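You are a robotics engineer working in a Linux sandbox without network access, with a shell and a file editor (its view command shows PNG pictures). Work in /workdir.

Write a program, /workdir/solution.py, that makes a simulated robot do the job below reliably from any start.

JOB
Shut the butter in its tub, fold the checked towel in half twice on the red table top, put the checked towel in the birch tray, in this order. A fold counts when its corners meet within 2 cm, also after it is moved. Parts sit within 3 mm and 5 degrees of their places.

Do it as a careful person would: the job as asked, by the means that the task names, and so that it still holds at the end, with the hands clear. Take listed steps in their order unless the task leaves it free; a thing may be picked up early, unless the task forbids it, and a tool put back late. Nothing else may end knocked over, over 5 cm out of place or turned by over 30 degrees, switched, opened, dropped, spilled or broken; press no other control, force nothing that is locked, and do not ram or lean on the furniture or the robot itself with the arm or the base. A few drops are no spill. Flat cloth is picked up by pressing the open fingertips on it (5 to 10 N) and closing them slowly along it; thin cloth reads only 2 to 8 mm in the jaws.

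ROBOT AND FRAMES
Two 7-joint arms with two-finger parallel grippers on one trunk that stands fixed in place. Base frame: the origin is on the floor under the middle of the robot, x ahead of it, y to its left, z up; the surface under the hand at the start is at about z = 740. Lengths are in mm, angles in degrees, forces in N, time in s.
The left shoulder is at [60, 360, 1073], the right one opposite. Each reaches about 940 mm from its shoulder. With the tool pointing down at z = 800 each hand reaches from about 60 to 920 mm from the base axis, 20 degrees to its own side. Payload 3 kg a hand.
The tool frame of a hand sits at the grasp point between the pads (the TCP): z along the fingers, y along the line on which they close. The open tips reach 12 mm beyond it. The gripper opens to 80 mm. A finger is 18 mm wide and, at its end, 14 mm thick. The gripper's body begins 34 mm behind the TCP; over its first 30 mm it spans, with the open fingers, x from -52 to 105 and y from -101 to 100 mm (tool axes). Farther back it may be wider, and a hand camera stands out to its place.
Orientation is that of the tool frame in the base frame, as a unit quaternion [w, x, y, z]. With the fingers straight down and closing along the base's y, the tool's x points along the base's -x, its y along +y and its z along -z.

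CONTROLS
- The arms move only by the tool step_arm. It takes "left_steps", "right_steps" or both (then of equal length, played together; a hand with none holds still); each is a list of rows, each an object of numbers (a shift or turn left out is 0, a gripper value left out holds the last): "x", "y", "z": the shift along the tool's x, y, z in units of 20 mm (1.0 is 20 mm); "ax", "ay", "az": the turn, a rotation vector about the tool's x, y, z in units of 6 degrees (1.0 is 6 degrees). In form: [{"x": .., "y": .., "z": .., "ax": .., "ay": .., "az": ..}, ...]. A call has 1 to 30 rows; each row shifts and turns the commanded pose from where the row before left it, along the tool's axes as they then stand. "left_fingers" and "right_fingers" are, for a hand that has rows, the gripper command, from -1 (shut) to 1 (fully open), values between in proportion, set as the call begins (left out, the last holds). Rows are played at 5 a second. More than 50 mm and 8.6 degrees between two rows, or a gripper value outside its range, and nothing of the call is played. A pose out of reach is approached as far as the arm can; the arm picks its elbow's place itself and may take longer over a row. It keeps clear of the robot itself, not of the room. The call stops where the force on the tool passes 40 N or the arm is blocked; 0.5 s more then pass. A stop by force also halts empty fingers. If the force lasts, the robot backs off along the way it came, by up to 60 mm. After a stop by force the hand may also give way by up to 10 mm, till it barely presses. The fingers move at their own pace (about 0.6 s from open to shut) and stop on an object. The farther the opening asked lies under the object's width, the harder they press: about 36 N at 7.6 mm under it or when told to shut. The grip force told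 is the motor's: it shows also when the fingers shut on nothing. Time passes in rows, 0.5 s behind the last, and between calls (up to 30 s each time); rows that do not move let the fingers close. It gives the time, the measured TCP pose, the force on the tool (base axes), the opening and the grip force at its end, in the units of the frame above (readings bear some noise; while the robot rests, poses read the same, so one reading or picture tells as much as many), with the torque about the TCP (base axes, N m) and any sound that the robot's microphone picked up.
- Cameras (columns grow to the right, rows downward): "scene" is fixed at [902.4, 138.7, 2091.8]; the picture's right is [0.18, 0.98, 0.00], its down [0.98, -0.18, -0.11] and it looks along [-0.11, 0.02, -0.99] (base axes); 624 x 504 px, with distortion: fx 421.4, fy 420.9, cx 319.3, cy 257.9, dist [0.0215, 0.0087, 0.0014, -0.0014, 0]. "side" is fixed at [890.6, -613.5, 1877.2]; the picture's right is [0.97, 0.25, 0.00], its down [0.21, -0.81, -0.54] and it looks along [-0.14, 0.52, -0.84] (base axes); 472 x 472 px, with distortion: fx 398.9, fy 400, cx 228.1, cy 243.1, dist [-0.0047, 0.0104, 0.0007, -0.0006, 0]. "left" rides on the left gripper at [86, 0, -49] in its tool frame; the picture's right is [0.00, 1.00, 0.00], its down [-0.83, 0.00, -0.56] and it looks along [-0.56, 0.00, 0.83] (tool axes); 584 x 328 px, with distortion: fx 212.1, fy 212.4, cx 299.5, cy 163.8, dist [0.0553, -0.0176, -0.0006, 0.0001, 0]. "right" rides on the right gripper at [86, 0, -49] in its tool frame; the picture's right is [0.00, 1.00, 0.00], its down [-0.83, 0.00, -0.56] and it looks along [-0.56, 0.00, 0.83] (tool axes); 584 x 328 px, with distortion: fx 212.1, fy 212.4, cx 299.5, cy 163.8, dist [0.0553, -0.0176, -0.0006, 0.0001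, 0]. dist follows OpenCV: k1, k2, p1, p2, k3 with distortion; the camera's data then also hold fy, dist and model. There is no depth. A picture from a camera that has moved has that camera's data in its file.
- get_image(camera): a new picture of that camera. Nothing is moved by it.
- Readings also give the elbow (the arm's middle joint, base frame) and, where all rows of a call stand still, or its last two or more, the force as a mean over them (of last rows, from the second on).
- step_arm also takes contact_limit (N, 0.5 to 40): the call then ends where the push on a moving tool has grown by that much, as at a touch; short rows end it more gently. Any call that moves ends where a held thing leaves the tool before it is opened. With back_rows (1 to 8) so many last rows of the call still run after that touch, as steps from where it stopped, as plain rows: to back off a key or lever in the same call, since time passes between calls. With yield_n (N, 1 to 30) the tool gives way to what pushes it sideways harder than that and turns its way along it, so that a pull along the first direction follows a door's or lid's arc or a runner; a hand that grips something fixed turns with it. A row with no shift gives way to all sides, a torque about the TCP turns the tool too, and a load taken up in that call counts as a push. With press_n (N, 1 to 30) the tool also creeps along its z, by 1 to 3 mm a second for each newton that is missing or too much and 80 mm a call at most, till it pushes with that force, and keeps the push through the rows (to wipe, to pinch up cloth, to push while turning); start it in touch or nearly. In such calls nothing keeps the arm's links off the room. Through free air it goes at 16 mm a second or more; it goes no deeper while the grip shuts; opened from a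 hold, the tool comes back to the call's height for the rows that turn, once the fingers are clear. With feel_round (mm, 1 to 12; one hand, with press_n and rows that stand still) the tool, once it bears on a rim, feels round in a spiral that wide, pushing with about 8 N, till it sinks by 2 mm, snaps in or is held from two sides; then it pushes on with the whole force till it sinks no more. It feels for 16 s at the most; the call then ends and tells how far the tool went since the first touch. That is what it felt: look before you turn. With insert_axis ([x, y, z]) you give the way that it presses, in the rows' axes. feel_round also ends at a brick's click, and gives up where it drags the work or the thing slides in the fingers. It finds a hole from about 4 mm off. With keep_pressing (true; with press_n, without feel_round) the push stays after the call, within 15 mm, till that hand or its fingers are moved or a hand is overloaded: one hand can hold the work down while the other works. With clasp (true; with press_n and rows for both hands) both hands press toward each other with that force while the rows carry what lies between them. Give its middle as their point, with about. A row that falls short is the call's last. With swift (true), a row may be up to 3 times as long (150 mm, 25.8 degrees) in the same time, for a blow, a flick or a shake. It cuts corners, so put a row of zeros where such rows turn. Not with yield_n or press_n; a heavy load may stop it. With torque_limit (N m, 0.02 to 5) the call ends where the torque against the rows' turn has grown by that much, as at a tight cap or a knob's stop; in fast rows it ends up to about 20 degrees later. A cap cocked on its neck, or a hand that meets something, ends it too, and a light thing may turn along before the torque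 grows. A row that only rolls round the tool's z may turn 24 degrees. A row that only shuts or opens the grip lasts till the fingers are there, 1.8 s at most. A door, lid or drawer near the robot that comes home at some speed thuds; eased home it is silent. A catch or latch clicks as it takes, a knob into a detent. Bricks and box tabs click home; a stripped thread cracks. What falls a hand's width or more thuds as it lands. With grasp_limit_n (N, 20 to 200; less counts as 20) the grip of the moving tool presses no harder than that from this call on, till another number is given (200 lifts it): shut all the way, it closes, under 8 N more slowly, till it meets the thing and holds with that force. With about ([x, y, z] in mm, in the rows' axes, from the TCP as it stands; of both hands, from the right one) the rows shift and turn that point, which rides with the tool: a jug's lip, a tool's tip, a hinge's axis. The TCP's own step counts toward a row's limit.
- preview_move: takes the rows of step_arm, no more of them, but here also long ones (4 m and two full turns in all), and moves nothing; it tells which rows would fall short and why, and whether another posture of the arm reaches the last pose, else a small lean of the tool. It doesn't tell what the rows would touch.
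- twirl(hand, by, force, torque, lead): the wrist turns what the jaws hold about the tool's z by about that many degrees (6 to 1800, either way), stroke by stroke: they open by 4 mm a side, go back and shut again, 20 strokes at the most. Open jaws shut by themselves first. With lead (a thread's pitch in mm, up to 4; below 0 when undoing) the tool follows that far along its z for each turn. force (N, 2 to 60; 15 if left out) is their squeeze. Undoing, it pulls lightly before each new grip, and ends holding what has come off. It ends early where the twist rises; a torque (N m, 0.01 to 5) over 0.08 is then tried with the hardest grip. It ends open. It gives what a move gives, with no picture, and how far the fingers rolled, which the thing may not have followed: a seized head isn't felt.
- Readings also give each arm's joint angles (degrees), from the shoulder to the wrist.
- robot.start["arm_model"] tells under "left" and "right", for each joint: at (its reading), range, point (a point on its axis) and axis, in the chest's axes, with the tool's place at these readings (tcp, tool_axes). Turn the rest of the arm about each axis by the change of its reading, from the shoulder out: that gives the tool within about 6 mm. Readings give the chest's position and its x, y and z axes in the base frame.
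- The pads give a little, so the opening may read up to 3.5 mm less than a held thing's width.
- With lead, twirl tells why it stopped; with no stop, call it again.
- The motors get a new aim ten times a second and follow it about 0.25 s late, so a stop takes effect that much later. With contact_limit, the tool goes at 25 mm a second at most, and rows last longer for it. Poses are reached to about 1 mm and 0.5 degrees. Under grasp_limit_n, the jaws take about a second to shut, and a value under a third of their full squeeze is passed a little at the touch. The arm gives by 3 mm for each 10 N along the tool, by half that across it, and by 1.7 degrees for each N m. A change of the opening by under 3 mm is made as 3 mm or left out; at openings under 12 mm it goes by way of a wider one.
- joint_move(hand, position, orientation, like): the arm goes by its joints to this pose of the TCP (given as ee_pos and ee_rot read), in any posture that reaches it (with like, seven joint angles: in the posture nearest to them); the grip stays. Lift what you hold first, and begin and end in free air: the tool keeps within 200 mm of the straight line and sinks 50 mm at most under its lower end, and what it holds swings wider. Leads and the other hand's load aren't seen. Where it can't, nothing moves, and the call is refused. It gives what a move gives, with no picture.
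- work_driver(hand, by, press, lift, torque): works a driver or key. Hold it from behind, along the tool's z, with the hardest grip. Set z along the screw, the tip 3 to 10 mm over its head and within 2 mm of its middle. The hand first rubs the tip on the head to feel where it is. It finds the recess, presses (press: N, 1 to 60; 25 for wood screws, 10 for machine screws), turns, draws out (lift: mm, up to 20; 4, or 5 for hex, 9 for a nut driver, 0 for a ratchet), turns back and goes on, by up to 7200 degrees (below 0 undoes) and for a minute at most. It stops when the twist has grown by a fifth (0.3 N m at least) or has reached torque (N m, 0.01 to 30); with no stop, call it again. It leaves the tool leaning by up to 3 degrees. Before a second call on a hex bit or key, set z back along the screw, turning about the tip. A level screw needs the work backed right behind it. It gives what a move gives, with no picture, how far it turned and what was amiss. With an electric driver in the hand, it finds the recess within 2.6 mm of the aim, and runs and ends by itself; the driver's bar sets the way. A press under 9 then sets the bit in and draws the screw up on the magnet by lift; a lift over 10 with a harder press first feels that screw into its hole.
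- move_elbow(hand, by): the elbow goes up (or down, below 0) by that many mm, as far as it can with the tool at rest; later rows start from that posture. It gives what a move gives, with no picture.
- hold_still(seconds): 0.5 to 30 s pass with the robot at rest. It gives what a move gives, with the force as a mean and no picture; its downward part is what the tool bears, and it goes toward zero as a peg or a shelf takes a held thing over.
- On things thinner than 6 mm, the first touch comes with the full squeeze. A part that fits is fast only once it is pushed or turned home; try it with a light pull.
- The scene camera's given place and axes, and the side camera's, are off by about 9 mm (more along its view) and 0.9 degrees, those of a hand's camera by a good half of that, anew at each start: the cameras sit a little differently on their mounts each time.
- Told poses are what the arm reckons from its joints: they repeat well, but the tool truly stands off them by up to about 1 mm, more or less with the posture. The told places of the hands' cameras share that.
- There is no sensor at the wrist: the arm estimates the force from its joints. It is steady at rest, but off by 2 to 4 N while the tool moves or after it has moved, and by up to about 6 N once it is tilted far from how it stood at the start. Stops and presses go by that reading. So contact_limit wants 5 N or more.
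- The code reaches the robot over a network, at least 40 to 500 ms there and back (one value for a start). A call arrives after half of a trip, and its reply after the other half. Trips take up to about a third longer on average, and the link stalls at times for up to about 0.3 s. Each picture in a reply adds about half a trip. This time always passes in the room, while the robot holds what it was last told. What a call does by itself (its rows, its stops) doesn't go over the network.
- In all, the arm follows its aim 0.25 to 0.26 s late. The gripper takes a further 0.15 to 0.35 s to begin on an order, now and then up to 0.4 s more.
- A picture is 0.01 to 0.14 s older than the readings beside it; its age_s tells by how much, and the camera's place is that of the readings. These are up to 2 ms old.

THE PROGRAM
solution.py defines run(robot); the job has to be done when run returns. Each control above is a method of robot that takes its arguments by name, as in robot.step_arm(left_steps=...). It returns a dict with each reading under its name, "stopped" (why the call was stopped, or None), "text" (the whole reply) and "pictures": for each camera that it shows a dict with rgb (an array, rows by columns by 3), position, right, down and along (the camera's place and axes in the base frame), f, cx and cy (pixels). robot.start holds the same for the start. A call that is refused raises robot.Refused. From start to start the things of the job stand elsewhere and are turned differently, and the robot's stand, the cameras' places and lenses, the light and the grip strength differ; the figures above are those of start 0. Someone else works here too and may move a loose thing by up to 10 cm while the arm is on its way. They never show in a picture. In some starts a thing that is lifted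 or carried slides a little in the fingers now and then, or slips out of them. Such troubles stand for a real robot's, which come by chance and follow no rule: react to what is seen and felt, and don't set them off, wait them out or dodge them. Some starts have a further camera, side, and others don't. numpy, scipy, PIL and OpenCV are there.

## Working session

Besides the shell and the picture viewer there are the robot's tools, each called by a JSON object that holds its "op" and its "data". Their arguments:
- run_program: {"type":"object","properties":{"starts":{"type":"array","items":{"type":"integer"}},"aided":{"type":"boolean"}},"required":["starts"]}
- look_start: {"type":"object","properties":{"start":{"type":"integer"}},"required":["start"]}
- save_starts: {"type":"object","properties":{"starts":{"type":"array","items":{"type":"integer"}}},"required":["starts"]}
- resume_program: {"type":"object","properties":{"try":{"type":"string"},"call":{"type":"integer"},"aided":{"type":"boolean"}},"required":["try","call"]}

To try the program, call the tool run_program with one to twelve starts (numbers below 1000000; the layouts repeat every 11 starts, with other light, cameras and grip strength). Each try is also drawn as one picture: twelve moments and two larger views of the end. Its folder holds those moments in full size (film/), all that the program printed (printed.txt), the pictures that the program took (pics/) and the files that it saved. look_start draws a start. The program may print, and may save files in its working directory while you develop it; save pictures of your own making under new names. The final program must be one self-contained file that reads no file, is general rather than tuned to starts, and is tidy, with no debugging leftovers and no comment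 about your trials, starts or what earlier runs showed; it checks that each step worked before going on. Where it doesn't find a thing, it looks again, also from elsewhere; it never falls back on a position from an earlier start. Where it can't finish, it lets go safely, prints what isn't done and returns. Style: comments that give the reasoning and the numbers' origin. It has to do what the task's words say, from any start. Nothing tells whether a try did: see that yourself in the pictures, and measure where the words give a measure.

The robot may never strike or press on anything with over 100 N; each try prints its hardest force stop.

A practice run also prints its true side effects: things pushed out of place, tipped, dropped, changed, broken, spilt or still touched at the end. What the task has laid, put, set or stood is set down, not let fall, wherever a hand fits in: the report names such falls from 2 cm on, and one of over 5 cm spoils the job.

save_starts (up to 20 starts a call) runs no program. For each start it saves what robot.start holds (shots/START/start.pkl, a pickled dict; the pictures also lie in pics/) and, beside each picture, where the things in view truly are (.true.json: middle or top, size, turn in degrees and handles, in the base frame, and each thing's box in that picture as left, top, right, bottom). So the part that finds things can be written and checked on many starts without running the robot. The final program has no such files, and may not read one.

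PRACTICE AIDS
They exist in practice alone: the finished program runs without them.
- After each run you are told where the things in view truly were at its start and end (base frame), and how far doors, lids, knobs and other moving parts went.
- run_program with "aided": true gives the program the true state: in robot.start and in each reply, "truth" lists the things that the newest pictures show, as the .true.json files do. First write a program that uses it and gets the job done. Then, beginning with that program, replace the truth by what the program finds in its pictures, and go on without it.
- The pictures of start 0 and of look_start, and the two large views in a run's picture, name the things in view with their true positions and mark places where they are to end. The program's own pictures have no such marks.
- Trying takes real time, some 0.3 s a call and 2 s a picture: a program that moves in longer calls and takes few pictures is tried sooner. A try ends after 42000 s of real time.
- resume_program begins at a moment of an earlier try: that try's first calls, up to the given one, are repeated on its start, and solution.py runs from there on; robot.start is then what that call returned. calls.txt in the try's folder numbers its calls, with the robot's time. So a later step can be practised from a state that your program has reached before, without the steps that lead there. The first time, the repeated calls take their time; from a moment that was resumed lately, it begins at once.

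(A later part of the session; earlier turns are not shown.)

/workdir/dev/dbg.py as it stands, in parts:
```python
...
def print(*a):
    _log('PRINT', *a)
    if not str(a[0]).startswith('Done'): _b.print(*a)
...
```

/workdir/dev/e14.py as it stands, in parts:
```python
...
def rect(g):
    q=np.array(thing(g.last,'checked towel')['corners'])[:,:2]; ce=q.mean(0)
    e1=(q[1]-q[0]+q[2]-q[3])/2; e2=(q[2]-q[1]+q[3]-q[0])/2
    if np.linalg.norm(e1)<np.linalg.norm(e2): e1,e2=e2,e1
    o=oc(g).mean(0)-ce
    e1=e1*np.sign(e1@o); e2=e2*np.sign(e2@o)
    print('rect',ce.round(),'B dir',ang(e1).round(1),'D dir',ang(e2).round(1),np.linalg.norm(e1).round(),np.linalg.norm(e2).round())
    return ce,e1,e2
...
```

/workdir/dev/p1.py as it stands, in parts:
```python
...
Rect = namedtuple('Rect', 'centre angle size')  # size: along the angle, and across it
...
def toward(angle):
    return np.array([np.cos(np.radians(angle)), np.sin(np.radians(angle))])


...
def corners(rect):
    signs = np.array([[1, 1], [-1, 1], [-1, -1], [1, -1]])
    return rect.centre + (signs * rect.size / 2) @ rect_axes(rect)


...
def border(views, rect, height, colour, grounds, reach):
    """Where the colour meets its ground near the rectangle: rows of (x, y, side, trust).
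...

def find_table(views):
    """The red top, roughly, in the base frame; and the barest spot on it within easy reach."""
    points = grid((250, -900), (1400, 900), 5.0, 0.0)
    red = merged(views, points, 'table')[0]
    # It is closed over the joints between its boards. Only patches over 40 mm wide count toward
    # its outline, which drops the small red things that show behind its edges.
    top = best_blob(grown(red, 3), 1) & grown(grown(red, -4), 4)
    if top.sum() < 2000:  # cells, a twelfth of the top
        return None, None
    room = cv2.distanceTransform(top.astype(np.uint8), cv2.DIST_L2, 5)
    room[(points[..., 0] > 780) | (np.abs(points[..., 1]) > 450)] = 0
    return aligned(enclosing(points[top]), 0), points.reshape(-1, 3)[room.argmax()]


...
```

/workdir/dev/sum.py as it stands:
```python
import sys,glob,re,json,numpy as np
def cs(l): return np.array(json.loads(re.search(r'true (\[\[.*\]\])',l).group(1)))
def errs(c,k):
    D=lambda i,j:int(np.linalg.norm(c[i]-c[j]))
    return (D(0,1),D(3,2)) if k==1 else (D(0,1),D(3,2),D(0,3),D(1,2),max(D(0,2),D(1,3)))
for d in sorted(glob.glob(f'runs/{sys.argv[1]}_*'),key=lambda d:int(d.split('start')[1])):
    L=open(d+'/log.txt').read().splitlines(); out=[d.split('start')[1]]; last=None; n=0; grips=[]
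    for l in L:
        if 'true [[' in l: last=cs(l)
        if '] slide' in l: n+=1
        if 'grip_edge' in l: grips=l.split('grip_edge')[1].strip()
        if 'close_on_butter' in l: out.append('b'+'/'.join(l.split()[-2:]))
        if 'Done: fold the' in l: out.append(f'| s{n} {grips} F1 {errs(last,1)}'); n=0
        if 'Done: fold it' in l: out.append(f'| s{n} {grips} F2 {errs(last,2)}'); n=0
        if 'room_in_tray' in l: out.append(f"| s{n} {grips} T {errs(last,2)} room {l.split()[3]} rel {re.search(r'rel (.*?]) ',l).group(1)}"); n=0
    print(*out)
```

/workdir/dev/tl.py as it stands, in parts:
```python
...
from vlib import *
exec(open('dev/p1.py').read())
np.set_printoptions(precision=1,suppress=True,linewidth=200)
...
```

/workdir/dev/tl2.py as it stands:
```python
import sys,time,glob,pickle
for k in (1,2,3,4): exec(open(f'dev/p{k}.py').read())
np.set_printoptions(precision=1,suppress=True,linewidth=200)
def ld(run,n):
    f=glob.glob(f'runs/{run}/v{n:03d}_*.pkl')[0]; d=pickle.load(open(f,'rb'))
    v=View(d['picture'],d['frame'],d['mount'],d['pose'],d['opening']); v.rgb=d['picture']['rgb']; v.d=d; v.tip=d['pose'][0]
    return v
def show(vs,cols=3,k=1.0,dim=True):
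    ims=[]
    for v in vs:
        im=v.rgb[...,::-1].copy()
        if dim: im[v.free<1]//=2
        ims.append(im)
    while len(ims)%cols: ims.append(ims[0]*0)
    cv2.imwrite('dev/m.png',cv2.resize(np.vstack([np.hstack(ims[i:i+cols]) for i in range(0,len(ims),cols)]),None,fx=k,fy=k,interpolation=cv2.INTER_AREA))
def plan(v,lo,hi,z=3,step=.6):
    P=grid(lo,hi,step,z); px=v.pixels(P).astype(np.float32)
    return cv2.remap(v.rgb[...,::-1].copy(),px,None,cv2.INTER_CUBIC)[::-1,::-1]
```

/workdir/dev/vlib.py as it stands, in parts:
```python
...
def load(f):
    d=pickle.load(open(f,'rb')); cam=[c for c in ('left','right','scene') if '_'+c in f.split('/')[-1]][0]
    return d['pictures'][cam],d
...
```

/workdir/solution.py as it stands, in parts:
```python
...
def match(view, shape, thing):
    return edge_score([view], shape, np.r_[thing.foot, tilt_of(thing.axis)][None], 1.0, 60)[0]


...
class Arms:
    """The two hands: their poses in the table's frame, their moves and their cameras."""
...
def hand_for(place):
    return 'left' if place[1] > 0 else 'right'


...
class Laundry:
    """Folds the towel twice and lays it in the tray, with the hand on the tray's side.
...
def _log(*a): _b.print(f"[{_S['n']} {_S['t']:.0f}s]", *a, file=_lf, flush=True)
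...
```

```bash
cd /workdir; python3 dev/sum.py 023; for s in 21 30 1; do echo "=== $s"; grep -n -E "tr fold2|STOP|PRINT|grip_edge|find_towel|slide" runs/023_start$s/log.txt | sed -n '/Done: fold the/,/Done: fold it/p' | cut -c1-290; done
```

```text
1 b42.2/3.4 | s2 [2.0, 2.0] F1 (7, 6) | s2 [10.9, 2.0] F2 (6, 11, 2, 16, 13) | s2 [5.0] T (6, 12, 4, 20, 15) room 17.9 rel [5.6 7.5]
2 b42.0/5.0 | s2 [1.8, 1.8] F1 (9, 5) | s1 [2.8, 2.8] F2 (7, 7, 5, 13, 12) | s2 [4.5] T (8, 7, 8, 19, 15) room 9.6 rel [-1.5 11.3]
3 b42.1/4.2 | s2 [2.0, 1.8] F1 (11, 3) | s1 [2.7, 2.9] F2 (8, 2, 2, 8, 7) | s2 [4.3] T (10, 4, 5, 8, 8) room 16.8 rel [0.4 8.9]
4 b42.2/3.6 b42.4/4.0 | s2 [1.8, 1.8] F1 (12, 3) | s1 [2.8, 2.8] F2 (9, 3, 7, 8, 10) | s2 [4.8] T (11, 3, 10, 16, 14) room 17.6 rel [1.7 6.9]
21 b43.0/1.6 | s2 [2.1, 1.8] F1 (14, 7) | s1 [3.1, 1.8] F2 (12, 75, 9, 72, 76) | s2 [3.8] T (15, 292, 47, 329, 324) room -46.8 rel [29.7 35. ] | s5 [3.8] T (9, 209, 49, 242, 240) room -67.2 rel [-67.5  43. ] | s0 [3.8] T (9, 209, 49, 242, 240) room -67.1 rel [-67.5  42.9] | s0 [3.8] T (9, 209, 49, 242, 240) room -67.6 rel [-67.4  43.1]
22 b42.0/4.0 | s2 [2.0, 2.0] F1 (8, 6) | s2 [11.5, 9.8] F2 (7, 12, 3, 11, 12)
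24 b40.2/16.2 b42.7/3.3 | s2 [1.8, 2.1] F1 (10, 3) | s2 [2.8, 2.8] F2 (5, 7, 9, 10, 14) | s2 [4.9] T (7, 4, 12, 21, 19) room 15.8 rel [-2.6  8.6]
30 b43.2/1.7 | s2 [2.0, 2.0] F1 (10, 2) | s1 [3.4, 2.0] F2 (8, 64, 3, 62, 65) | s2 [4.8] T (9, 7, 3, 17, 11) room 12.2 rel [2.2 9.4]
34 b42.2/3.8 | s2 [2.0, 2.0] F1 (13, 4) | s2 [2.6, 3.3] F2 (10, 2, 5, 10, 10) | s2 [5.0] T (13, 4, 6, 15, 12) room 15.7 rel [ 6.7 10.2]
40 b42.5/3.7 | s2 [1.8, 1.8] F1 (14, 3) | s1 [2.9, 3.2] F2 (12, 2, 6, 7, 7) | s2 [4.7] T (15, 4, 8, 11, 12) room 17.3 rel [2.3 8.5]
=== 21
53:[168 208s] PRINT Done: fold the towel once.
54:[168 208s] slide [169.4   6.9] -1.3 [159.9 455.4] by [28.3 -6.9] 95.3
57:[179 225s] find_towel [197.9   1.4] 88.8 [158.6 455.4] stray 1.5 true [[428, 63, 2], [423, 75, 0], [-23, 80, -16], [-22, 83, -6]] d01,32 13 10 d03,12 450 446
58:[180 229s]   tr fold2 [(array([-27.7, 175.6, 108.9]), 75.9), (array([ -41.5, -164.9,  102.4]), 75.9)] true [[428, 63, 2], [423, 75, 0], [-23, 80, -16], [-22, 83, -6]] d01,32 13 10 d03,12 450 446
59:[181 231s]   tr fold2 [(array([-64.7,  64.8,   6.2]), 75.9), (array([-67.9, -51.4,   7.3]), 75.9)] true [[428, 63, 2], [423, 75, 0], [-23, 80, -16], [-22, 83, -6]] d01,32 13 10 d03,12 450 446
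60:[182 233s]   tr fold2 [(array([-16.4,  63.4,   6.7]), 75.9), (array([-19. , -51.3,   6.9]), 75.9)] true [[428, 63, 2], [423, 75, 0], [-23, 80, -16], [-22, 83, -6]] d01,32 13 10 d03,12 450 446
61:[183 235s]   tr fold2 [(array([-15.9,  63.2,   7.8]), 3.1), (array([-19.1, -51.4,   7. ]), 1.8)] true [[428, 63, 2], [423, 75, 0], [-27, 70, 12], [-23, 78, 11]] d01,32 13 9 d03,12 451 450
62:[183 235s] grip_edge [3.1, 1.8]
63:[184 240s]   tr fold2 [(array([ 48.4,  63.7, 215.9]), 2.8), (array([ 45.3, -51.5, 217.5]), 1.8)] true [[287, 90, 2], [281, 102, 0], [48, 70, 229], [49, 78, 223]] d01,32 13 10 d03,12 324 328
65:[187 244s]   tr fold2 [(array([263.2,  76.3,  27.9]), 2.8), (array([268.5, -38.3,  26.1]), 1.8)] true [[300, 89, 2], [294, 101, 0], [264, 82, 42], [264, 91, 36]] d01,32 13 10 d03,12 49 54
66:[188 246s]   tr fold2 [(array([263.4,  76.1,  26.5]), 70.0), (array([268.4, -39.1,  26.6]), 70.3)] true [[300, 89, 2], [295, 100, 0], [222, 84, 56], [295, 88, 14]] d01,32 12 84 d03,12 13 93
67:[189 248s]   tr fold2 [(array([254.5,  76.7, 141.4]), 70.0), (array([259.5, -37.9, 141.5]), 70.3)] true [[300, 89, 2], [295, 100, 0], [224, 87, 8], [299, 80, 3]] d01,32 12 75 d03,12 9 72
69:[193 251s] find_towel [182.1  22. ] 88.0 [158.4 229.3] stray 1.8 true [[300, 89, 2], [295, 100, 0], [224, 87, 8], [299, 80, 3]] d01,32 12 75 d03,12 9 72
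70:[193 251s] PRINT Done: fold it again.
=== 30
52:[162 208s] PRINT Done: fold the towel once.
53:[162 208s] slide [162.5  -0.6] -0.1 [159.7 453.1] by [34.   0.6] 94.1
56:[173 226s] find_towel [196.3   1. ] 88.6 [158.  453.1] stray 1.1 true [[426, 66, 3], [422, 74, 1], [-22, 83, -14], [-24, 81, -11]] d01,32 9 4 d03,12 450 444
57:[174 230s]   tr fold2 [(array([-27.7, 174.6, 110.8]), 76.2), (array([ -41.7, -165. ,  103. ]), 75.5)] true [[426, 66, 3], [422, 74, 1], [-22, 83, -14], [-24, 81, -11]] d01,32 9 4 d03,12 450 444
58:[175 232s]   tr fold2 [(array([-64.9,  65. ,   6.6]), 76.2), (array([-67.6, -50.8,   7.2]), 75.5)] true [[426, 66, 3], [422, 74, 1], [-22, 83, -14], [-24, 81, -11]] d01,32 9 4 d03,12 450 444
59:[176 233s]   tr fold2 [(array([-16.7,  64. ,   7.4]), 76.2), (array([-18.7, -50.7,   7. ]), 75.5)] true [[426, 66, 3], [422, 74, 1], [-22, 83, -14], [-24, 81, -11]] d01,32 9 4 d03,12 450 444
60:[177 236s]   tr fold2 [(array([-16.7,  63.9,   7.4]), 14.3), (array([-18.8, -50.6,   7.2]), 3.4)] true [[426, 67, 3], [422, 74, 1], [-21, 79, 3], [-27, 78, 4]] d01,32 8 6 d03,12 453 443
61:[178 238s]   tr fold2 [(array([-16.7,  64. ,   7.4]), 75.8), (array([-18.8, -50.7,   7.2]), 75.5)] true [[426, 66, 3], [422, 74, 1], [-15, 81, -21], [-25, 80, -13]] d01,32 9 12 d03,12 451 437
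62:[179 240s]   tr fold2 [(array([-64.8,  64.6,  63.8]), 75.8), (array([-68. , -50.8,  63.8]), 75.5)] true [[426, 66, 3], [422, 74, 1], [-15, 81, -21], [-25, 80, -13]] d01,32 9 12 d03,12 451 437
63:[179 240s] PRINT Setback: the fingers missed the towel's edge.
65:[184 246s] find_towel [196.7   0.9] 88.7 [157.3 453.1] stray 1.2 true [[426, 66, 3], [422, 74, 1], [-15, 81, -21], [-25, 80, -13]] d01,32 9 12 d03,12 451 437
66:[185 250s]   tr fold2 [(array([-27.7, 174.4, 108.6]), 75.8), (array([ -42.2, -164.5,  103.9]), 75.5)] true [[426, 66, 3], [422, 74, 1], [-15, 81, -21], [-25, 80, -13]] d01,32 9 12 d03,12 451 437
67:[186 252s]   tr fold2 [(array([-64.8,  63. ,   6.5]), 75.8), (array([-66.3, -51.4,   6.6]), 75.5)] true [[426, 66, 3], [422, 74, 1], [-15, 81, -21], [-25, 80, -13]] d01,32 9 12 d03,12 451 437
68:[187 253s]   tr fold2 [(array([-17.5,  63.7,   7.6]), 75.8), (array([-19.4, -51.1,   7.4]), 75.5)] true [[426, 66, 3], [422, 74, 1], [-15, 81, -21], [-25, 80, -13]] d01,32 9 12 d03,12 451 437
69:[188 256s]   tr fold2 [(array([-17. ,  63.6,   7.9]), 3.4), (array([-19.3, -51.2,   7.4]), 2.0)] true [[425, 67, 3], [421, 74, 1], [0, 80, 1], [-29, 78, 12]] d01,32 8 31 d03,12 454 421
70:[188 256s] grip_edge [3.4, 2.0]
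71:[189 260s]   tr fold2 [(array([ 50.1,  63.7, 214.6]), 3.4), (array([ 47.7, -52.4, 215.4]), 2.0)] true [[281, 88, 3], [277, 95, 1], [50, 79, 198], [51, 77, 226]] d01,32 8 28 d03,12 320 300
73:[192 265s]   tr fold2 [(array([254.6,  72.3,  26.5]), 3.4), (array([259.8, -41.1,  26.2]), 2.0)] true [[291, 88, 3], [286, 95, 1], [251, 87, 10], [256, 85, 38]] d01,32 8 28 d03,12 49 37
74:[193 267s]   tr fold2 [(array([254.5,  72.7,  26.3]), 70.4), (array([259.8, -41.2,  25.6]), 70.0)] true [[290, 89, 3], [286, 96, 1], [225, 83, 8], [287, 87, 14]] d01,32 8 62 d03,12 11 62
75:[194 269s]   tr fold2 [(array([247.4,  72.3, 141.6]), 70.4), (array([252.2, -42.3, 142. ]), 70.0)] true [[290, 89, 3], [286, 96, 1], [225, 83, 8], [289, 87, 5]] d01,32 8 64 d03,12 3 62
77:[198 272s] find_towel [175.7  15.2] 90.1 [158.2 227.9] stray 1.4 true [[290, 89, 3], [286, 96, 1], [225, 83, 8], [289, 87, 5]] d01,32 8 64 d03,12 3 62
78:[198 272s] PRINT Done: fold it again.
=== 1
53:[170 227s] PRINT Done: fold the towel once.
54:[170 227s] slide [163.8  -6.7] -0.3 [159.6 455.2] by [33.7  6.7] 94.3
57:[181 246s] find_towel [195.2  -1.4] 89.2 [158.3 455.2] stray 1.6 true [[425, 66, 3], [423, 73, 1], [-22, 80, -16], [-23, 74, -14]] d01,32 7 6 d03,12 448 445
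58:[182 250s]   tr fold2 [(array([-60.4, 173. ,  83.9]), 75.9), (array([ -62.1, -169.3,   85.6]), 75.9)] true [[425, 66, 3], [423, 73, 1], [-22, 80, -16], [-23, 74, -14]] d01,32 7 6 d03,12 448 445
59:[183 252s]   tr fold2 [(array([-65.4,  59.2,   6.8]), 75.9), (array([-66.8, -57. ,   6.8]), 75.9)] true [[425, 66, 3], [423, 73, 1], [-22, 80, -16], [-23, 74, -14]] d01,32 7 6 d03,12 448 445
60:[184 254s]   tr fold2 [(array([-17.4,  58.7,   6.9]), 75.9), (array([-18.3, -55. ,   6.7]), 75.9)] true [[425, 66, 3], [423, 73, 1], [-22, 80, -16], [-23, 74, -14]] d01,32 7 6 d03,12 448 445
61:[185 256s]   tr fold2 [(array([-16.7,  58.7,   8.6]), 3.0), (array([-18.4, -55.1,   6.8]), 13.9)] true [[425, 66, 3], [423, 73, 1], [-25, 76, 12], [-27, 71, 13]] d01,32 7 5 d03,12 452 448
62:[186 258s]   tr fold2 [(array([-16.9,  59.2,   7.7]), 75.9), (array([-18.2, -55.3,   6.8]), 76.6)] true [[425, 66, 3], [423, 73, 1], [-24, 78, -17], [-24, 74, -16]] d01,32 7 4 d03,12 449 447
63:[187 260s]   tr fold2 [(array([-65.7,  58.9,  62.9]), 75.9), (array([-66.2, -56.8,  63.9]), 76.6)] true [[425, 66, 3], [423, 73, 1], [-24, 78, -17], [-24, 74, -16]] d01,32 7 4 d03,12 449 447
64:[187 260s] PRINT Setback: the fingers missed the towel's edge.
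66:[192 267s] find_towel [194.3  -2. ] 89.3 [158.6 455.2] stray 1.4 true [[425, 66, 3], [423, 73, 1], [-24, 78, -17], [-24, 74, -16]] d01,32 7 4 d03,12 449 447
67:[193 271s]   tr fold2 [(array([-62.1, 172.5,  84. ]), 75.9), (array([ -61.9, -173.1,   83.6]), 75.9)] true [[425, 66, 3], [423, 73, 1], [-24, 78, -17], [-24, 74, -16]] d01,32 7 4 d03,12 449 447
68:[194 273s]   tr fold2 [(array([-64.4,  58.4,   6.4]), 75.9), (array([-66.7, -56.9,   6.8]), 75.9)] true [[425, 66, 3], [423, 73, 1], [-24, 78, -17], [-24, 74, -16]] d01,32 7 4 d03,12 449 447
69:[195 274s]   tr fold2 [(array([-17.4,  58. ,   6.7]), 75.9), (array([-17.9, -57. ,   7.3]), 75.9)] true [[425, 66, 3], [423, 73, 1], [-24, 78, -17], [-24, 74, -16]] d01,32 7 4 d03,12 449 447
70:[196 277s]   tr fold2 [(array([-17.4,  58. ,   6.8]), 15.2), (array([-18. , -57. ,   7.4]), 3.3)] true [[424, 66, 3], [422, 73, 1], [-22, 75, 2], [-31, 73, 6]] d01,32 7 10 d03,12 455 444
71:[197 279s]   tr fold2 [(array([-17.4,  58. ,   6.8]), 75.9), (array([-18. , -57. ,   7.4]), 76.2)] true [[424, 66, 3], [422, 73, 1], [-22, 75, -23], [-23, 74, -21]] d01,32 7 2 d03,12 447 444
72:[198 281s]   tr fold2 [(array([-65.9,  58.6,  64.4]), 75.9), (array([-66.1, -56.9,  63.1]), 76.2)] true [[424, 66, 3], [422, 73, 1], [-21, 75, -23], [-23, 74, -21]] d01,32 7 2 d03,12 447 443
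73:[198 281s] PRINT Setback: the fingers missed the towel's edge.
75:[203 288s] find_towel [194.1  -2.5] 89.3 [158.6 455.2] stray 1.1 true [[424, 66, 3], [422, 73, 1], [-21, 75, -23], [-23, 74, -21]] d01,32 7 2 d03,12 447 443
76:[204 292s]   tr fold2 [(array([-61.4, 172.1,  82.8]), 75.9), (array([ -61.8, -172.9,   84.3]), 75.9)] true [[424, 66, 3], [422, 73, 1], [-21, 75, -23], [-23, 74, -21]] d01,32 7 2 d03,12 447 443
77:[205 293s]   tr fold2 [(array([-65. ,  58.1,   6.7]), 75.9), (array([-66.1, -57.7,   7. ]), 75.9)] true [[424, 66, 3], [422, 73, 1], [-21, 75, -23], [-23, 74, -21]] d01,32 7 2 d03,12 447 443
78:[206 295s]   tr fold2 [(array([-16.9,  58.1,   7.2]), 75.9), (array([-17.7, -57.7,   7.2]), 75.9)] true [[424, 66, 3], [422, 73, 1], [-21, 75, -23], [-23, 74, -21]] d01,32 7 2 d03,12 447 443
79:[207 297s]   tr fold2 [(array([-17. ,  57.6,   7.3]), 14.5), (array([-17.8, -57.5,   7.3]), 2.0)] true [[424, 66, 3], [422, 73, 1], [-17, 72, -1], [-19, 72, 2]] d01,32 7 3 d03,12 443 439
80:[208 299s]   tr fold2 [(array([-16.9,  57.7,   7.3]), 76.2), (array([-17.8, -57.6,   7.2]), 75.9)] true [[420, 67, 3], [419, 74, 1], [-16, 72, -30], [-18, 72, -29]] d01,32 7 2 d03,12 439 436
81:[209 301s]   tr fold2 [(array([-65.9,  57. ,  64.3]), 76.2), (array([-66.8, -57.8,  63.5]), 75.9)] true [[420, 67, 3], [419, 74, 1], [-16, 72, -30], [-18, 72, -29]] d01,32 7 2 d03,12 439 436
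82:[209 301s] PRINT Setback: the fingers missed the towel's edge.
84:[214 307s] find_towel [193.   -4.9] 89.8 [158.3 455.2] stray 1.1 true [[420, 67, 3], [419, 74, 1], [-16, 72, -30], [-18, 72, -29]] d01,32 7 2 d03,12 439 436
85:[214 307s] slide [193.   -4.9] 89.8 [159.6 455.2] by [4.6 4.9] 0.2
88:[225 323s] find_towel [193.3  -2.7] 89.5 [158.6 455.2] stray 1.4 true [[422, 67, 3], [420, 74, 1], [-22, 73, -22], [-24, 74, -21]] d01,32 7 2 d03,12 446 442
89:[226 327s]   tr fold2 [(array([-61.7, 170.4,  84.7]), 75.9), (array([ -62. , -174. ,   84.4]), 75.9)] true [[422, 67, 3], [420, 74, 1], [-22, 73, -22], [-24, 74, -21]] d01,32 7 2 d03,12 446 442
90:[227 329s]   tr fold2 [(array([-65.1,  56.5,   7. ]), 75.9), (array([-65.9, -58.2,   7.2]), 75.9)] true [[422, 67, 3], [420, 74, 1], [-22, 73, -22], [-24, 74, -21]] d01,32 7 2 d03,12 446 442
91:[228 331s]   tr fold2 [(array([-17.6,  56.3,   7.3]), 75.9), (array([-17.4, -58.2,   7.3]), 75.9)] true [[422, 67, 3], [420, 74, 1], [-22, 73, -22], [-24, 74, -21]] d01,32 7 2 d03,12 446 442
92:[229 334s]   tr fold2 [(array([-17.7,  56.9,   6.6]), 10.9), (array([-17.6, -58.2,   7.4]), 2.0)] true [[422, 67, 3], [420, 74, 1], [0, 76, -1], [-18, 71, 0]] d01,32 7 18 d03,12 440 420
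93:[229 334s] grip_edge [10.9, 2.0]
94:[230 338s]   tr fold2 [(array([ 48. ,  56.8, 210.8]), 10.2), (array([ 47.9, -57.3, 211.3]), 2.0)] true [[285, 91, 3], [284, 97, 1], [49, 72, 191], [43, 70, 210]] d01,32 6 20 d03,12 319 303
96:[233 343s]   tr fold2 [(array([254.5,  77.3,  26.8]), 10.2), (array([260.2, -37.7,  25.7]), 2.0)] true [[297, 88, 3], [296, 94, 1], [251, 90, 8], [249, 88, 27]] d01,32 6 19 d03,12 53 45
97:[234 345s]   tr fold2 [(array([254.4,  77.2,  26.8]), 70.0), (array([260.5, -37.7,  25.9]), 70.0)] true [[297, 88, 3], [296, 95, 1], [222, 88, 8], [289, 89, 18]] d01,32 7 67 d03,12 17 74
98:[235 347s]   tr fold2 [(array([245.6,  76.4, 142. ]), 70.0), (array([251.6, -38. , 141.4]), 70.0)] true [[297, 89, 3], [296, 95, 1], [287, 84, 10], [295, 90, 4]] d01,32 6 11 d03,12 2 16
100:[239 350s] find_towel [180.7  17. ] 88.9 [159.1 228.3] stray 1.1 true [[297, 89, 3], [296, 95, 1], [287, 84, 10], [295, 90, 4]] d01,32 6 11 d03,12 2 16
101:[239 350s] PRINT Done: fold it again.
```

```bash
cd /workdir; cat > dev/vec.py <<'E'
import sys,glob,re,json,numpy as np
def cs(l): return np.array(json.loads(re.search(r'true (\[\[.*\]\])',l).group(1)))
for d in sorted(glob.glob(f'runs/{sys.argv[1]}_*'),key=lambda d:int(d.split('start')[1])):
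    if len(sys.argv)>2 and d.split('start')[1] not in sys.argv[2:]: continue
    print('==',d)
    for l in open(d+'/log.txt').read().splitlines():
        if ('find_towel' in l or 'room_in' in l or '] measure' in l) and 'true [[' in l:
            c=cs(l); m=re.search(r'(\[[^\]]*\]) (-?[\d.]+) (\[[^\]]*\])',l.split(']',1)[1])
            print(l.split()[2][:4], re.sub(' +',' ',m.group(0)), *[f'({a},{b},{z})' for a,b,z in c])
        if 'Done: fold' in l: print('--')
E
python3 dev/vec.py 023 2 3 4 34; grep "tr fold1" runs/023_start4/log.txt | cut -c1-230
```

```text
== runs/023_start2
find [269.7 -8.9] -0.0 [306.5 459.6] (120,-236,1) (418,-236,1) (424,220,1) (116,221,1)
find [173.9 -7.3] 0.7 [319.9 456.8] (19,-238,1) (337,-230,1) (330,221,1) (13,221,1)
find [131.9 -6.2] 0.0 [319.9 457. ] (-21,-235,-12) (292,-231,1) (289,221,1) (-24,223,-11)
meas [195.9 -3.1] 0.2 [ 96. 452.7] (76,-234,155) (248,-227,1) (242,221,1) (79,221,157)
find [165.4 -3.3] -0.2 [160.8 459.3] (240,-231,3) (248,-227,1) (244,224,1) (239,224,3)
--
find [195.4 -2. ] 89.6 [159.6 456.8] (426,69,3) (424,77,1) (-22,77,-16) (-23,71,-13)
meas [215.4 2.8] 2.9 [137. 156.6] (282,78,3) (279,86,1) (47,66,221) (48,64,226)
find [182.4 -2.3] 95.2 [159.4 227.5] (291,82,3) (288,89,1) (283,77,6) (290,77,5)
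--
find [182.6 -2.4] 95.1 [159.5 227.6] (291,82,3) (288,89,1) (283,77,6) (290,77,5)
find [159.4 -21.5] 239.3 [159.2 234.1] (23,-26,3) (22,-33,1) (33,-28,6) (27,-23,5)
find [ 95.4 -22.1] 239.9 [159.7 231.8] (-37,-27,-13) (-35,-34,-21) (-31,-28,-3) (-35,-24,-6)
room [ 199.8 -375.9] 91.5 [166.9 234.2] (84,-453,8) (86,-461,6) (95,-445,11) (88,-446,10)
== runs/023_start3
find [269.5 -2.3] 0.3 [306.2 459.3] (120,-232,1) (418,-231,1) (422,225,1) (114,225,1)
find [174.1 -0.7] 0.8 [319.5 455.7] (18,-232,1) (336,-225,1) (328,226,1) (12,224,1)
find [132.4 0. ] 0.0 [319.5 455.5] (-22,-230,-13) (291,-226,1) (289,226,1) (-26,225,-8)
meas [194.1 1.9] -0.7 [ 95.8 450.9] (77,-229,156) (245,-223,1) (241,226,1) (80,224,159)
find [162.8 1.3] -0.5 [160.7 460.5] (235,-229,3) (245,-223,1) (243,228,1) (242,226,3)
--
find [200. -0.4] 89.4 [159. 455.7] (430,67,3) (426,75,1) (-22,78,-11) (-22,77,-6)
find [199.9 -0.3] 89.5 [159.7 455.7] (430,67,3) (426,75,1) (-24,75,-12) (-26,73,-7)
meas [214.1 -0.5] 1.4 [136.7 155.5] (282,72,3) (277,80,1) (48,75,228) (48,76,226)
find [181.9 -4.2] 91.7 [161.1 227.7] (295,72,3) (290,79,1) (292,73,6) (293,73,4)
--
find [182. -4.] 91.5 [161. 227.6] (295,72,3) (290,79,1) (292,73,6) (293,73,4)
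find [161.4 -19.2] 238.9 [161. 229.2] (24,-24,3) (24,-32,1) (26,-27,6) (26,-26,4)
find [ 95.1 -20.8] 240.2 [161.7 227.3] (-39,-29,-13) (-35,-37,-20) (-38,-32,-7) (-38,-31,-9)
room [ 256. -388.] 83.4 [165.1 232.4] (132,-448,8) (134,-458,7) (139,-452,10) (135,-452,9)
== runs/023_start4
find [270.9 -5.1] 0.4 [307.3 460.7] (121,-234,1) (419,-234,1) (424,222,1) (116,223,1)
find [173.6 -3.4] 0.7 [320.2 457.4] (18,-234,1) (335,-227,1) (330,224,1) (13,223,1)
find [131.7 -2.4] -0.0 [320.2 456.5] (-22,-232,-13) (291,-228,1) (290,223,1) (-24,224,-9)
meas [195.3 0.1] -0.7 [ 96.1 455. ] (76,-229,155) (247,-224,1) (242,224,1) (81,224,157)
find [165. 0.3] -0.4 [160.1 461.1] (236,-229,3) (247,-224,1) (245,227,1) (242,227,3)
--
find [197.5 1. ] 89.4 [160.1 457.4] (430,65,3) (427,76,1) (-20,80,-12) (-21,76,-7)
meas [218.5 1. ] 1.3 [137.2 158.9] (288,71,3) (285,82,1) (47,77,222) (48,74,221)
find [180.8 -4.2] 93.5 [161.8 229.1] (292,74,3) (289,83,1) (283,79,5) (285,76,4)
--
find [181.2 -4.4] 93.5 [161.6 229.2] (292,74,3) (289,83,1) (283,79,5) (285,76,4)
find [159.7 -20. ] 239.2 [162. 230.9] (26,-22,3) (23,-32,1) (31,-32,5) (31,-28,4)
find [ 96.3 -21.1] 240.6 [162.9 229.4] (-35,-26,-10) (-35,-35,-19) (-32,-36,-1) (-31,-32,-3)
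room [ 216.5 -385.5] 106.1 [164.8 237.3] (125,-486,8) (129,-497,6) (138,-484,11) (135,-484,9)
== runs/023_start34
find [269.8 -8.9] -0.1 [305.9 457.1] (120,-237,0) (418,-237,0) (424,219,0) (116,220,0)
find [172.8 -6.9] 1.0 [319.5 453.7] (19,-238,0) (336,-229,0) (327,221,0) (11,220,0)
find [130.8 -6.9] 0.1 [319.5 453.3] (-22,-237,-12) (292,-232,0) (288,219,0) (-25,221,-12)
meas [196.2 -4. ] -0.2 [ 95.8 449.4] (78,-233,153) (249,-227,0) (242,221,0) (80,219,156)
find [165.5 -4.3] -0.1 [160.8 457.1] (237,-232,2) (249,-227,0) (244,223,0) (240,222,2)
--
find [195.5 -1. ] 86.4 [158. 453.7] (428,51,2) (426,63,0) (-19,90,-13) (-21,85,-9)
find [196.1 1.1] 91.0 [158.2 453.7] (424,71,2) (420,83,0) (-24,74,-18) (-24,69,-13)
meas [217.9 8.6] 3.5 [136.1 153.6] (282,80,2) (280,91,0) (46,69,225) (47,67,223)
find [185. 4.] 95.1 [158.1 227.9] (293,84,2) (290,94,0) (287,85,5) (288,84,3)
--
find [185. 3.9] 95.1 [158.3 228.1] (293,84,2) (290,94,0) (287,85,5) (288,84,3)
find [159.5 -19.8] 238.8 [159.5 228.6] (25,-20,2) (22,-31,0) (30,-25,5) (29,-24,3)
find [ 94.2 -20.7] 240.3 [160.9 226.6] (-36,-24,-16) (-35,-34,-23) (-34,-29,-4) (-35,-28,-6)
room [ 302.7 -394.5] 97.8 [167.1 234.2] (196,-480,8) (200,-493,5) (206,-480,11) (202,-481,9)
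[186 263s]   tr fold1 [(array([-62.2, 196.4,  83.4]), 76.0), (array([ -63. , -200.2,   84.2]), 76.0)] true [[-22, -232, -13], [291, -228, 1], [290, 223, 1], [-24, 224, -9]] d01,32 313 314 d03,12 456 451
[187 264s]   tr fold1 [(array([-66.2, 196.7,   6.7]), 76.0), (array([ -65.1, -201.9,    6. ]), 76.0)] true [[-22, -232, -13], [291, -228, 1], [290, 223, 1], [-24, 224, -9]] d01,32 313 314 d03,12 456 451
[188 266s]   tr fold1 [(array([-17.8, 196. ,   5.2]), 76.0), (array([ -17.3, -201.5,    6.3]), 76.0)] true [[-22, -232, -13], [291, -228, 1], [290, 223, 1], [-24, 224, -9]] d01,32 313 314 d03,12 456 451
[189 268s]   tr fold1 [(array([-17.6, 196.2,   5.3]), 1.8), (array([ -17.4, -201.4,    6.3]), 1.8)] true [[-24, -230, 5], [291, -228, 1], [290, 223, 1], [-24, 223, 6]] d01,32 315 314 d03,12 453 451
[190 272s]   tr fold1 [(array([ 79.7, 196. , 150.3]), 1.8), (array([  80.1, -200.8,  149.6]), 1.8)] true [[75, -229, 155], [247, -224, 1], [242, 224, 1], [80, 224, 157]] d01,32 230 224 d03,12 453 448
[193 276s]   tr fold1 [(array([222.6, 199.6,  25.6]), 1.8), (array([ 217.1, -198.7,   26.3]), 1.8)] true [[219, -227, 31], [247, -224, 1], [245, 227, 1], [229, 227, 31]] d01,32 41 34 d03,12 454 451
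[194 277s]   tr fold1 [(array([222.5, 199.7,  25.6]), 69.8), (array([ 217.1, -198.7,   26.4]), 69.6)] true [[236, -229, 3], [247, -224, 1], [245, 227, 1], [242, 227, 3]] d01,32 12 3 d03,12 456 451
[195 280s]   tr fold1 [(array([213.1, 198.8, 141.6]), 69.8), (array([ 208.9, -197.5,  142.2]), 69.6)] true [[236, -229, 3], [247, -224, 1], [245, 227, 1], [242, 227, 3]] d01,32 12 3 d03,12 456 451
```

```bash
cd /workdir; ls runs/023_start4/v*.pkl | tr '\n' ' ' | sed 's#runs/023_start4/##g'; cat > dev/t7.py <<'E'
exec(open('dev/tl2.py').read())
vs=[ld('023_start4',n) for n in (191,192)]
ims=[plan(v,(120,-270),(300,270),1.5,0.6) for v in vs]
for v,im in zip(vs,ims):
    print(v.place)
cv2.imwrite('dev/m.png',np.vstack(ims+[cv2.resize(np.hstack([v.rgb[...,::-1] for v in vs]),(ims[0].shape[1],253))]))
E
python3 dev/t7.py
```

```text
v002_left.pkl v003_right.pkl v005_left.pkl v006_right.pkl v012_left.pkl v013_right.pkl v015_left.pkl v016_right.pkl v018_left.pkl v019_right.pkl v021_left.pkl v022_right.pkl v024_left.pkl v025_right.pkl v028_left.pkl v031_left.pkl v033_left.pkl v036_left.pkl v039_left.pkl v041_left.pkl v044_left.pkl v058_left.pkl v061_left.pkl v062_left.pkl v063_left.pkl v067_left.pkl v074_left.pkl v077_left.pkl v079_left.pkl v086_left.pkl v088_left.pkl v091_left.pkl v094_left.pkl v096_left.pkl v099_left.pkl v111_left.pkl v113_left.pkl v114_left.pkl v121_left.pkl v123_left.pkl v126_left.pkl v128_left.pkl v131_left.pkl v134_left.pkl v136_left.pkl v139_left.pkl v144_left.pkl v145_left.pkl v152_left.pkl v154_left.pkl v157_left.pkl v162_left.pkl v163_right.pkl v166_left.pkl v167_right.pkl v175_left.pkl v176_right.pkl v184_left.pkl v185_right.pkl v191_left.pkl v192_right.pkl v198_left.pkl v199_right.pkl v209_left.pkl v210_right.pkl v216_left.pkl v217_right.pkl v223_left.pkl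 v224_right.pkl v227_left.pkl v228_right.pkl v231_left.pkl v232_right.pkl v242_left.pkl v243_right.pkl v253_left.pkl v254_right.pkl v263_right.pkl v269_right.pkl v271_right.pkl [ 81.9 282.5 206. ]
[  79.  -286.7  200.8]
```

View /workdir/dev/m.png

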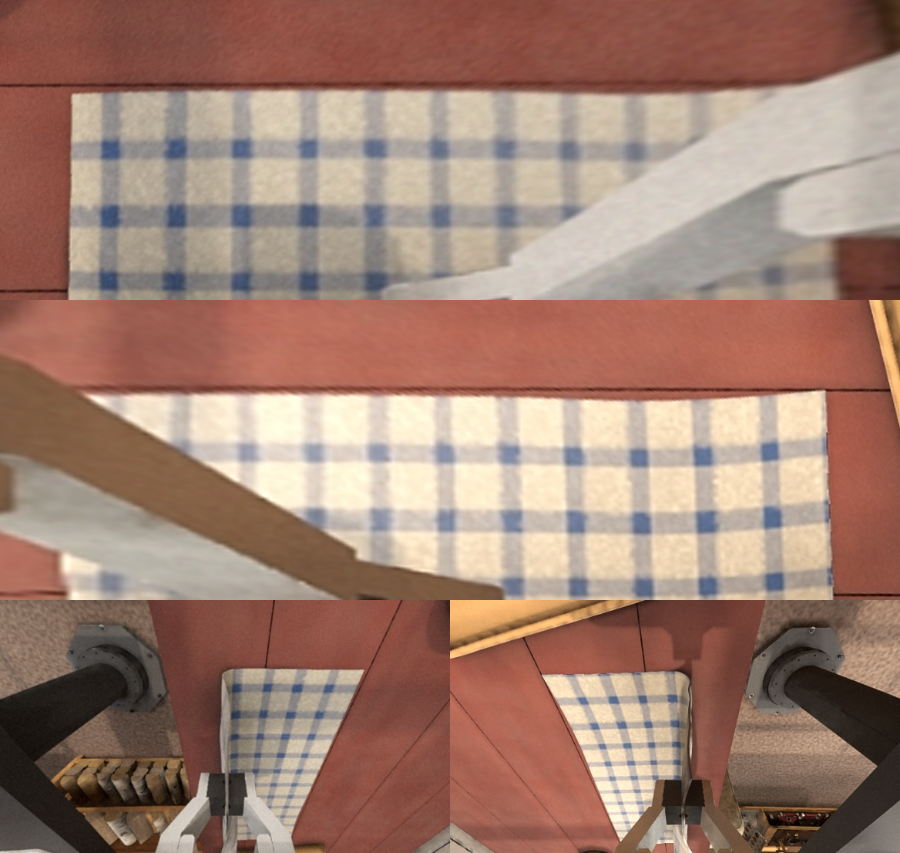

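```bash
cd /workdir; python3 - <<'E'
s=open('dev/p1.py').read()
s=s.replace('''def find_table(views):
''','''def cloth_corners(views, rect, height):
    """A cloth's four corners. Its sides bow by some mm, so only their last 60 mm are gone by."""
    found = border(views, rect, height, 'cloth', ['table', 'wood'], 15)
    places = corners(rect)
    for k, corner in enumerate(corners(rect)):
        for side in (k, (k + 1) % 4):
            points = found[found[:, 2] == side]
            distance = np.linalg.norm(points[:, :2] - corner, axis=1)
            points, distance = points[distance < 60], distance[distance < 60]
            if len(points) > 5:
                normal = toward(rect.angle + 90 * side)
                gaps = (points[:, :2] - corner) @ normal
                # A line through them, whose slope is held back where they are few.
                line = least_squares(lambda p: np.r_[(p[0] + p[1] * distance - gaps) * points[:, 3],
                                                     15 * p[1]], [0, 0], loss='soft_l1').x
                places[k] += line[0] * normal
    return places


def find_table(views):
''',1)
open('dev/p1.py','w').write(s)
E
cat > dev/t8.py <<'E'
exec(open('dev/tl2.py').read())
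import re,json
for d in sorted(glob.glob('runs/023_*')):
    run=d[5:]; layers=1; print(run)
    for l in open(d+'/log.txt').read().splitlines():
        if 'Done: fold' in l: pass
        if 'grip_edge' in l: g=True
        if ('find_towel' in l or '] measure' in l) and 'true [[' in l:
            n=int(l[1:].split()[0]); c=np.array(json.loads(re.search(r'true (\[\[.*\]\])',l).group(1)))
            m=re.search(r'\[([^\]]*)\] (-?[\d.]+) \[([^\]]*)\]',l.split(']',1)[1])
            if not m: continue
            r=Rect(np.array(m.group(1).split(),float),float(m.group(2)),np.array(m.group(3).split(),float))
            if layers<4 and run in ('023_start2','023_start3','023_start4','023_start34'):
                vs=[ld(run,n-1),ld(run,n)]
                q=cloth_corners(vs,r,2.5*layers); q0=corners(r)
                out=[]
                for p,p0 in zip(q,q0):
                    near=[t for t in c if np.linalg.norm(t[:2]-p)<25]
                    out.append(' '.join(f'{(p-t[:2]).round().astype(int)}' for t in near)+f' was{(p0-p).round().astype(int)}' if near else '-')
                print(' ',l.split()[2][:4],layers,' | '.join(out))
            if '] measure' in l: layers*=2
E
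python3 dev/t8.py
```

```text
023_start1
023_start2
  find 1 [1 0] was[-2  1] | [-2  1] was[ 2 -1] | [-1 -3] was[-3  0] | [ 2 -3] was[3 0]
  find 1 [1 1] was[1 1] | [-2  0] was[ 0 -2] | [-1 -2] was[-1  3] | [ 1 -1] was[-1 -3]
  find 1 [1 1] was[1 0] | [-4 -1] was[0 0] | [-7 -2] was[0 3] | [ 2 -2] was[-2 -2]
  meas 1 [0 2] was[1 1] | - | - | [ 0 -1] was[-3 -2]
  find 2 [1 1] [6 1] was[1 1] | - | - | [ 9 -1] [ 1 -5] was[-4 -1]
  find 2 [-10   2] [-9  8] was[0 1] | - | - | [0 7] [ 2 -1] was[-2  0]
  meas 2 [-2  8] [1 0] was[ 0 -1] | - | - | -
023_start21
023_start22
023_start24
023_start3
  find 1 [1 2] was[-2  1] | [-2  2] was[ 3 -1] | [-1 -1] was[-2  1] | [2 0] was[4 0]
  find 1 [2 2] was[1 1] | [0 3] was[-1 -2] | [ 0 -1] was[-1  2] | [2 0] was[-1 -1]
  find 1 [2 2] was[1 0] | [-1  4] was[ 0 -1] | [-5  0] was[0 3] | [2 0] was[-1 -2]
  meas 1 [3 1] was[1 0] | - | - | [-1  1] was[-5 -2]
  find 2 [1 2] [2 4] was[1 1] | - | - | [10  0] [ 0 -6] was[-4  0]
  find 2 [-5  3] [-5  4] was[0 0] | - | - | [1 9] [5 1] was[-3  0]
  find 2 [-3  5] [-1  7] was[0 2] | - | - | [ 1 10] [5 2] was[-3  1]
  meas 2 [0 8] [5 0] was[-1 -1] | - | - | -
023_start30
023_start34
  find 1 [1 0] was[-1  0] | [-2  1] was[ 3 -1] | [-2 -2] was[-2  1] | [1 0] was[ 3 -1]
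  find 1 [2 0] was[0 1] | [1 0] was[-3 -2] | [-1 -2] was[-1  3] | [2 1] was[-1 -3]
  find 1 [1 0] was[1 1] | [-4  0] was[ 0 -2] | [-7 -1] was[0 4] | [1 2] was[-2 -3]
  meas 1 [ 2 -1] was[1 1] | - | - | [-2  0] was[-4 -2]
  find 2 [1 0] [5 1] was[1 1] | - | - | [13  0] [ 1 -5] was[-4 -1]
  find 2 [-7  1] [-5  6] was[0 1] | - | - | [ 1 11] [ 3 -1] was[-2  1]
  find 2 [-8  1] [-8  6] was[0 1] | - | - | [-1 12] [3 0] was[-2  2]
  meas 2 [ 0 11] [2 0] was[-1 -1] | - | - | -
023_start4
  find 1 [0 4] was[-1  1] | [-2  2] was[ 2 -1] | [-1 -2] was[-1  0] | [-1 -1] was[8 0]
  find 1 [0 3] was[0 1] | [-2  1] was[ 0 -1] | [-1 -2] was[-1  2] | [ 1 -3] was[0 0]
  find 1 [1 3] was[1 0] | [-4  3] was[ 0 -1] | [-6  0] was[0 2] | [ 1 -2] was[0 0]
  meas 1 [2 3] was[2 0] | - | - | [-2 -2] was[-4 -2]
  find 2 [0 3] [3 3] was[1 1] | - | - | [10 -1] [-1 -6] was[-3 -1]
  find 2 [-10   2] [-9  6] was[0 1] | - | - | [-2 14] [1 3] was[-1  0]
  meas 2 [-3 13] [0 2] was[ 0 -2] | - | - | -
023_start40
```

```bash
cd /workdir; cat > dev/mkres.py <<'E'
"""mkres.py EXPERIMENT RUN:CALL ... : solution.py that goes on from these moments"""
import sys,glob,re,pickle,numpy as np
S={}
def rect(t):
    m=re.search(r'\[([^\]]*)\] (-?[\d.]+) \[([^\]]*)\]',t); return [list(map(float,m.group(1).split())),float(m.group(2)),list(map(float,m.group(3).split()))]
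for a in sys.argv[2:]:
    run,call=a.split(':'); call=int(call); d='runs/'+run; st=dict(mounts={},layers=1,name=run,call=call,flat=None,towel=None,tray=None)
    for f in sorted(glob.glob(d+'/v*.pkl')):
        if int(f.split('/v')[1][:3])>call: break
        p=pickle.load(open(f,'rb')); h=f.split('_')[-1][:-4]
        if p['mount'] is not None: st['mounts'][h]=p['mount'].round(3).tolist(); st['frame']=[x.round(6).tolist() for x in p['frame']]
    k=0
    for l in open(d+'/log.txt').read().splitlines():
        m=re.match(r'\[(\d+) (\d+)s\] (\S+) (.*)',l)
        if not m or int(m.group(1))>call: continue
        if m.group(3)=='survey': st['table']=rect(m.group(4).split(']',1)[1])
        if m.group(3)=='tray' and 'None' not in l and st['tray'] is None: st['tray']=rect(m.group(4))
        if m.group(3)=='find_towel':
            st['towel']=rect(m.group(4)); k+=1
            if k==2: st['flat']=st['towel'][2]
        if 'Done: fold' in l: st['layers']*=2
    line=[l for l in open(d+'/calls.txt') if re.match(rf'\s*{call}\b',l)][0]
    st['t']=float(re.search(r'([\d.]+) s',line).group(1)); S[a]=st; print(a,line.strip()[:100],st['layers'],st['towel'],st['flat'])
src=''.join(open(f'dev/{n}.py').read() for n in ('p1','p2','p3','p4','dbg'))
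src+=f'''
STATES={list(S.values())!r}
def _resume(robot):
    st=min(STATES,key=lambda s:abs(s['t']-robot.start['time_s'])); _log('resume',st['name'],st['call'],robot.start['time_s'])
    R=lambda r:r and Rect(np.array(r[0]),r[1],np.array(r[2]))
    arms=Arms(robot); arms.frame=tuple(map(np.array,st['frame'])); arms.mounts={{h:np.array(m) for h,m in st['mounts'].items()}}
    L=Laundry(arms,R(st['table'])); L.towel=R(st['towel']); L.tray=R(st['tray']); L.layers=st['layers']; L.flat=st['flat'] and np.array(st['flat'])
    if L.tray: L.carrier,L.helper=hand_for(L.tray.centre),hand_for(-L.tray.centre)
    experiment(robot,arms,L,st)
_run=_resume
'''+open(f'dev/{sys.argv[1]}.py').read()
open('solution.py','w').write(src)
E
sed -n 176,184p runs/023_start1/calls.txt | cut -c1-200; grep -n -E "find_towel|Done|Setback" runs/023_start22/log.txt | cut -c1-200 | head -30
```

```text
176 241.3 s step_arm
177 242.7 s step_arm
178 243.8 s step_arm
179 245.9 s step_arm
180 246.1 s get_image
181 246.3 s get_image
182 250.2 s step_arm
183 252.0 s step_arm
184 253.5 s step_arm
13:[75 96s] PRINT Done: put the butter in the tub.
24:[106 134s] PRINT Done: shut the tub.
28:[114 142s] find_towel [269.4  -8.4] -0.1 [306.2 455.8] stray 3.8 true [[119, -237, 0], [417, -238, 0], [424, 218, 0], [116, 220, 0]] d01,32 298 308 d03,12 457 456
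32:[123 154s] find_towel [173.3  -7. ] 0.9 [319.5 452.5] stray 2.1 true [[18, -237, 0], [335, -231, 0], [328, 221, 0], [12, 218, 0]] d01,32 317 316 d03,12 455 452
36:[132 165s] find_towel [131.2  -6.5] -0.2 [319.5 452. ] stray 2.1 true [[-22, -236, -12], [291, -232, 0], [290, 218, 0], [-24, 220, -10]] d01,32 313 314 d03,12 456 450
48:[146 187s] find_towel [164.8  -5.2] -0.2 [159.9 455.2] stray 2.3 true [[239, -233, 2], [247, -230, 0], [244, 220, 0], [238, 220, 2]] d01,32 8 6 d03,12 453 450
49:[146 187s] PRINT Done: fold the towel once.
53:[157 205s] find_towel [195.7  -1.2] 87.4 [157.2 452.5] stray 1.9 true [[426, 56, 2], [424, 65, 0], [-21, 84, -14], [-23, 77, -11]] d01,32 9 7 d03,12 449 445
57:[168 218s] find_towel [196.1  -0.1] 91.4 [157.8 452.5] stray 2.0 true [[422, 73, 2], [420, 82, 0], [-24, 69, -18], [-26, 63, -15]] d01,32 9 7 d03,12 448 444
69:[182 243s] find_towel [185.1   2.7] 93.2 [157.8 227.3] stray 1.6 true [[294, 82, 2], [291, 89, 0], [282, 85, 5], [293, 80, 4]] d01,32 7 12 d03,12 3 11
70:[182 243s] PRINT Done: fold it again.
79:[198 253s] PRINT Setback: the birch tray isn't to be seen.
88:[215 263s] PRINT Setback: the birch tray isn't to be seen.
97:[232 273s] PRINT Setback: the birch tray isn't to be seen.
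106:[252 285s] find_towel [184.9   2.7] 93.6 [159.5 229.6] stray 1.8 true [[294, 82, 2], [291, 89, 0], [282, 85, 5], [293, 80, 4]] d01,32 7 12 d03,12 3 11
110:[263 301s] find_towel [164.7 -18.4] 238.3 [167.5 226. ] stray 0.9 true [[26, -23, 2], [24, -30, 0], [34, -32, 5], [28, -21, 4]] d01,32 7 12 d03,12 3 11
114:[274 314s] find_towel [ 92.4 -21.5] 236.0 [158.1 226.7] stray 1.6 true [[-38, -20, -17], [-35, -27, -28], [-35, -29, -3], [-39, -19, -8]] d01,32 13 11 d03,12 9 25
123:[282 326s] PRINT Setback: the fingers missed the towel's edge.
132:[299 337s] PRINT Setback: the birch tray isn't to be seen.
141:[316 348s] PRINT Setback: the birch tray isn't to be seen.
```

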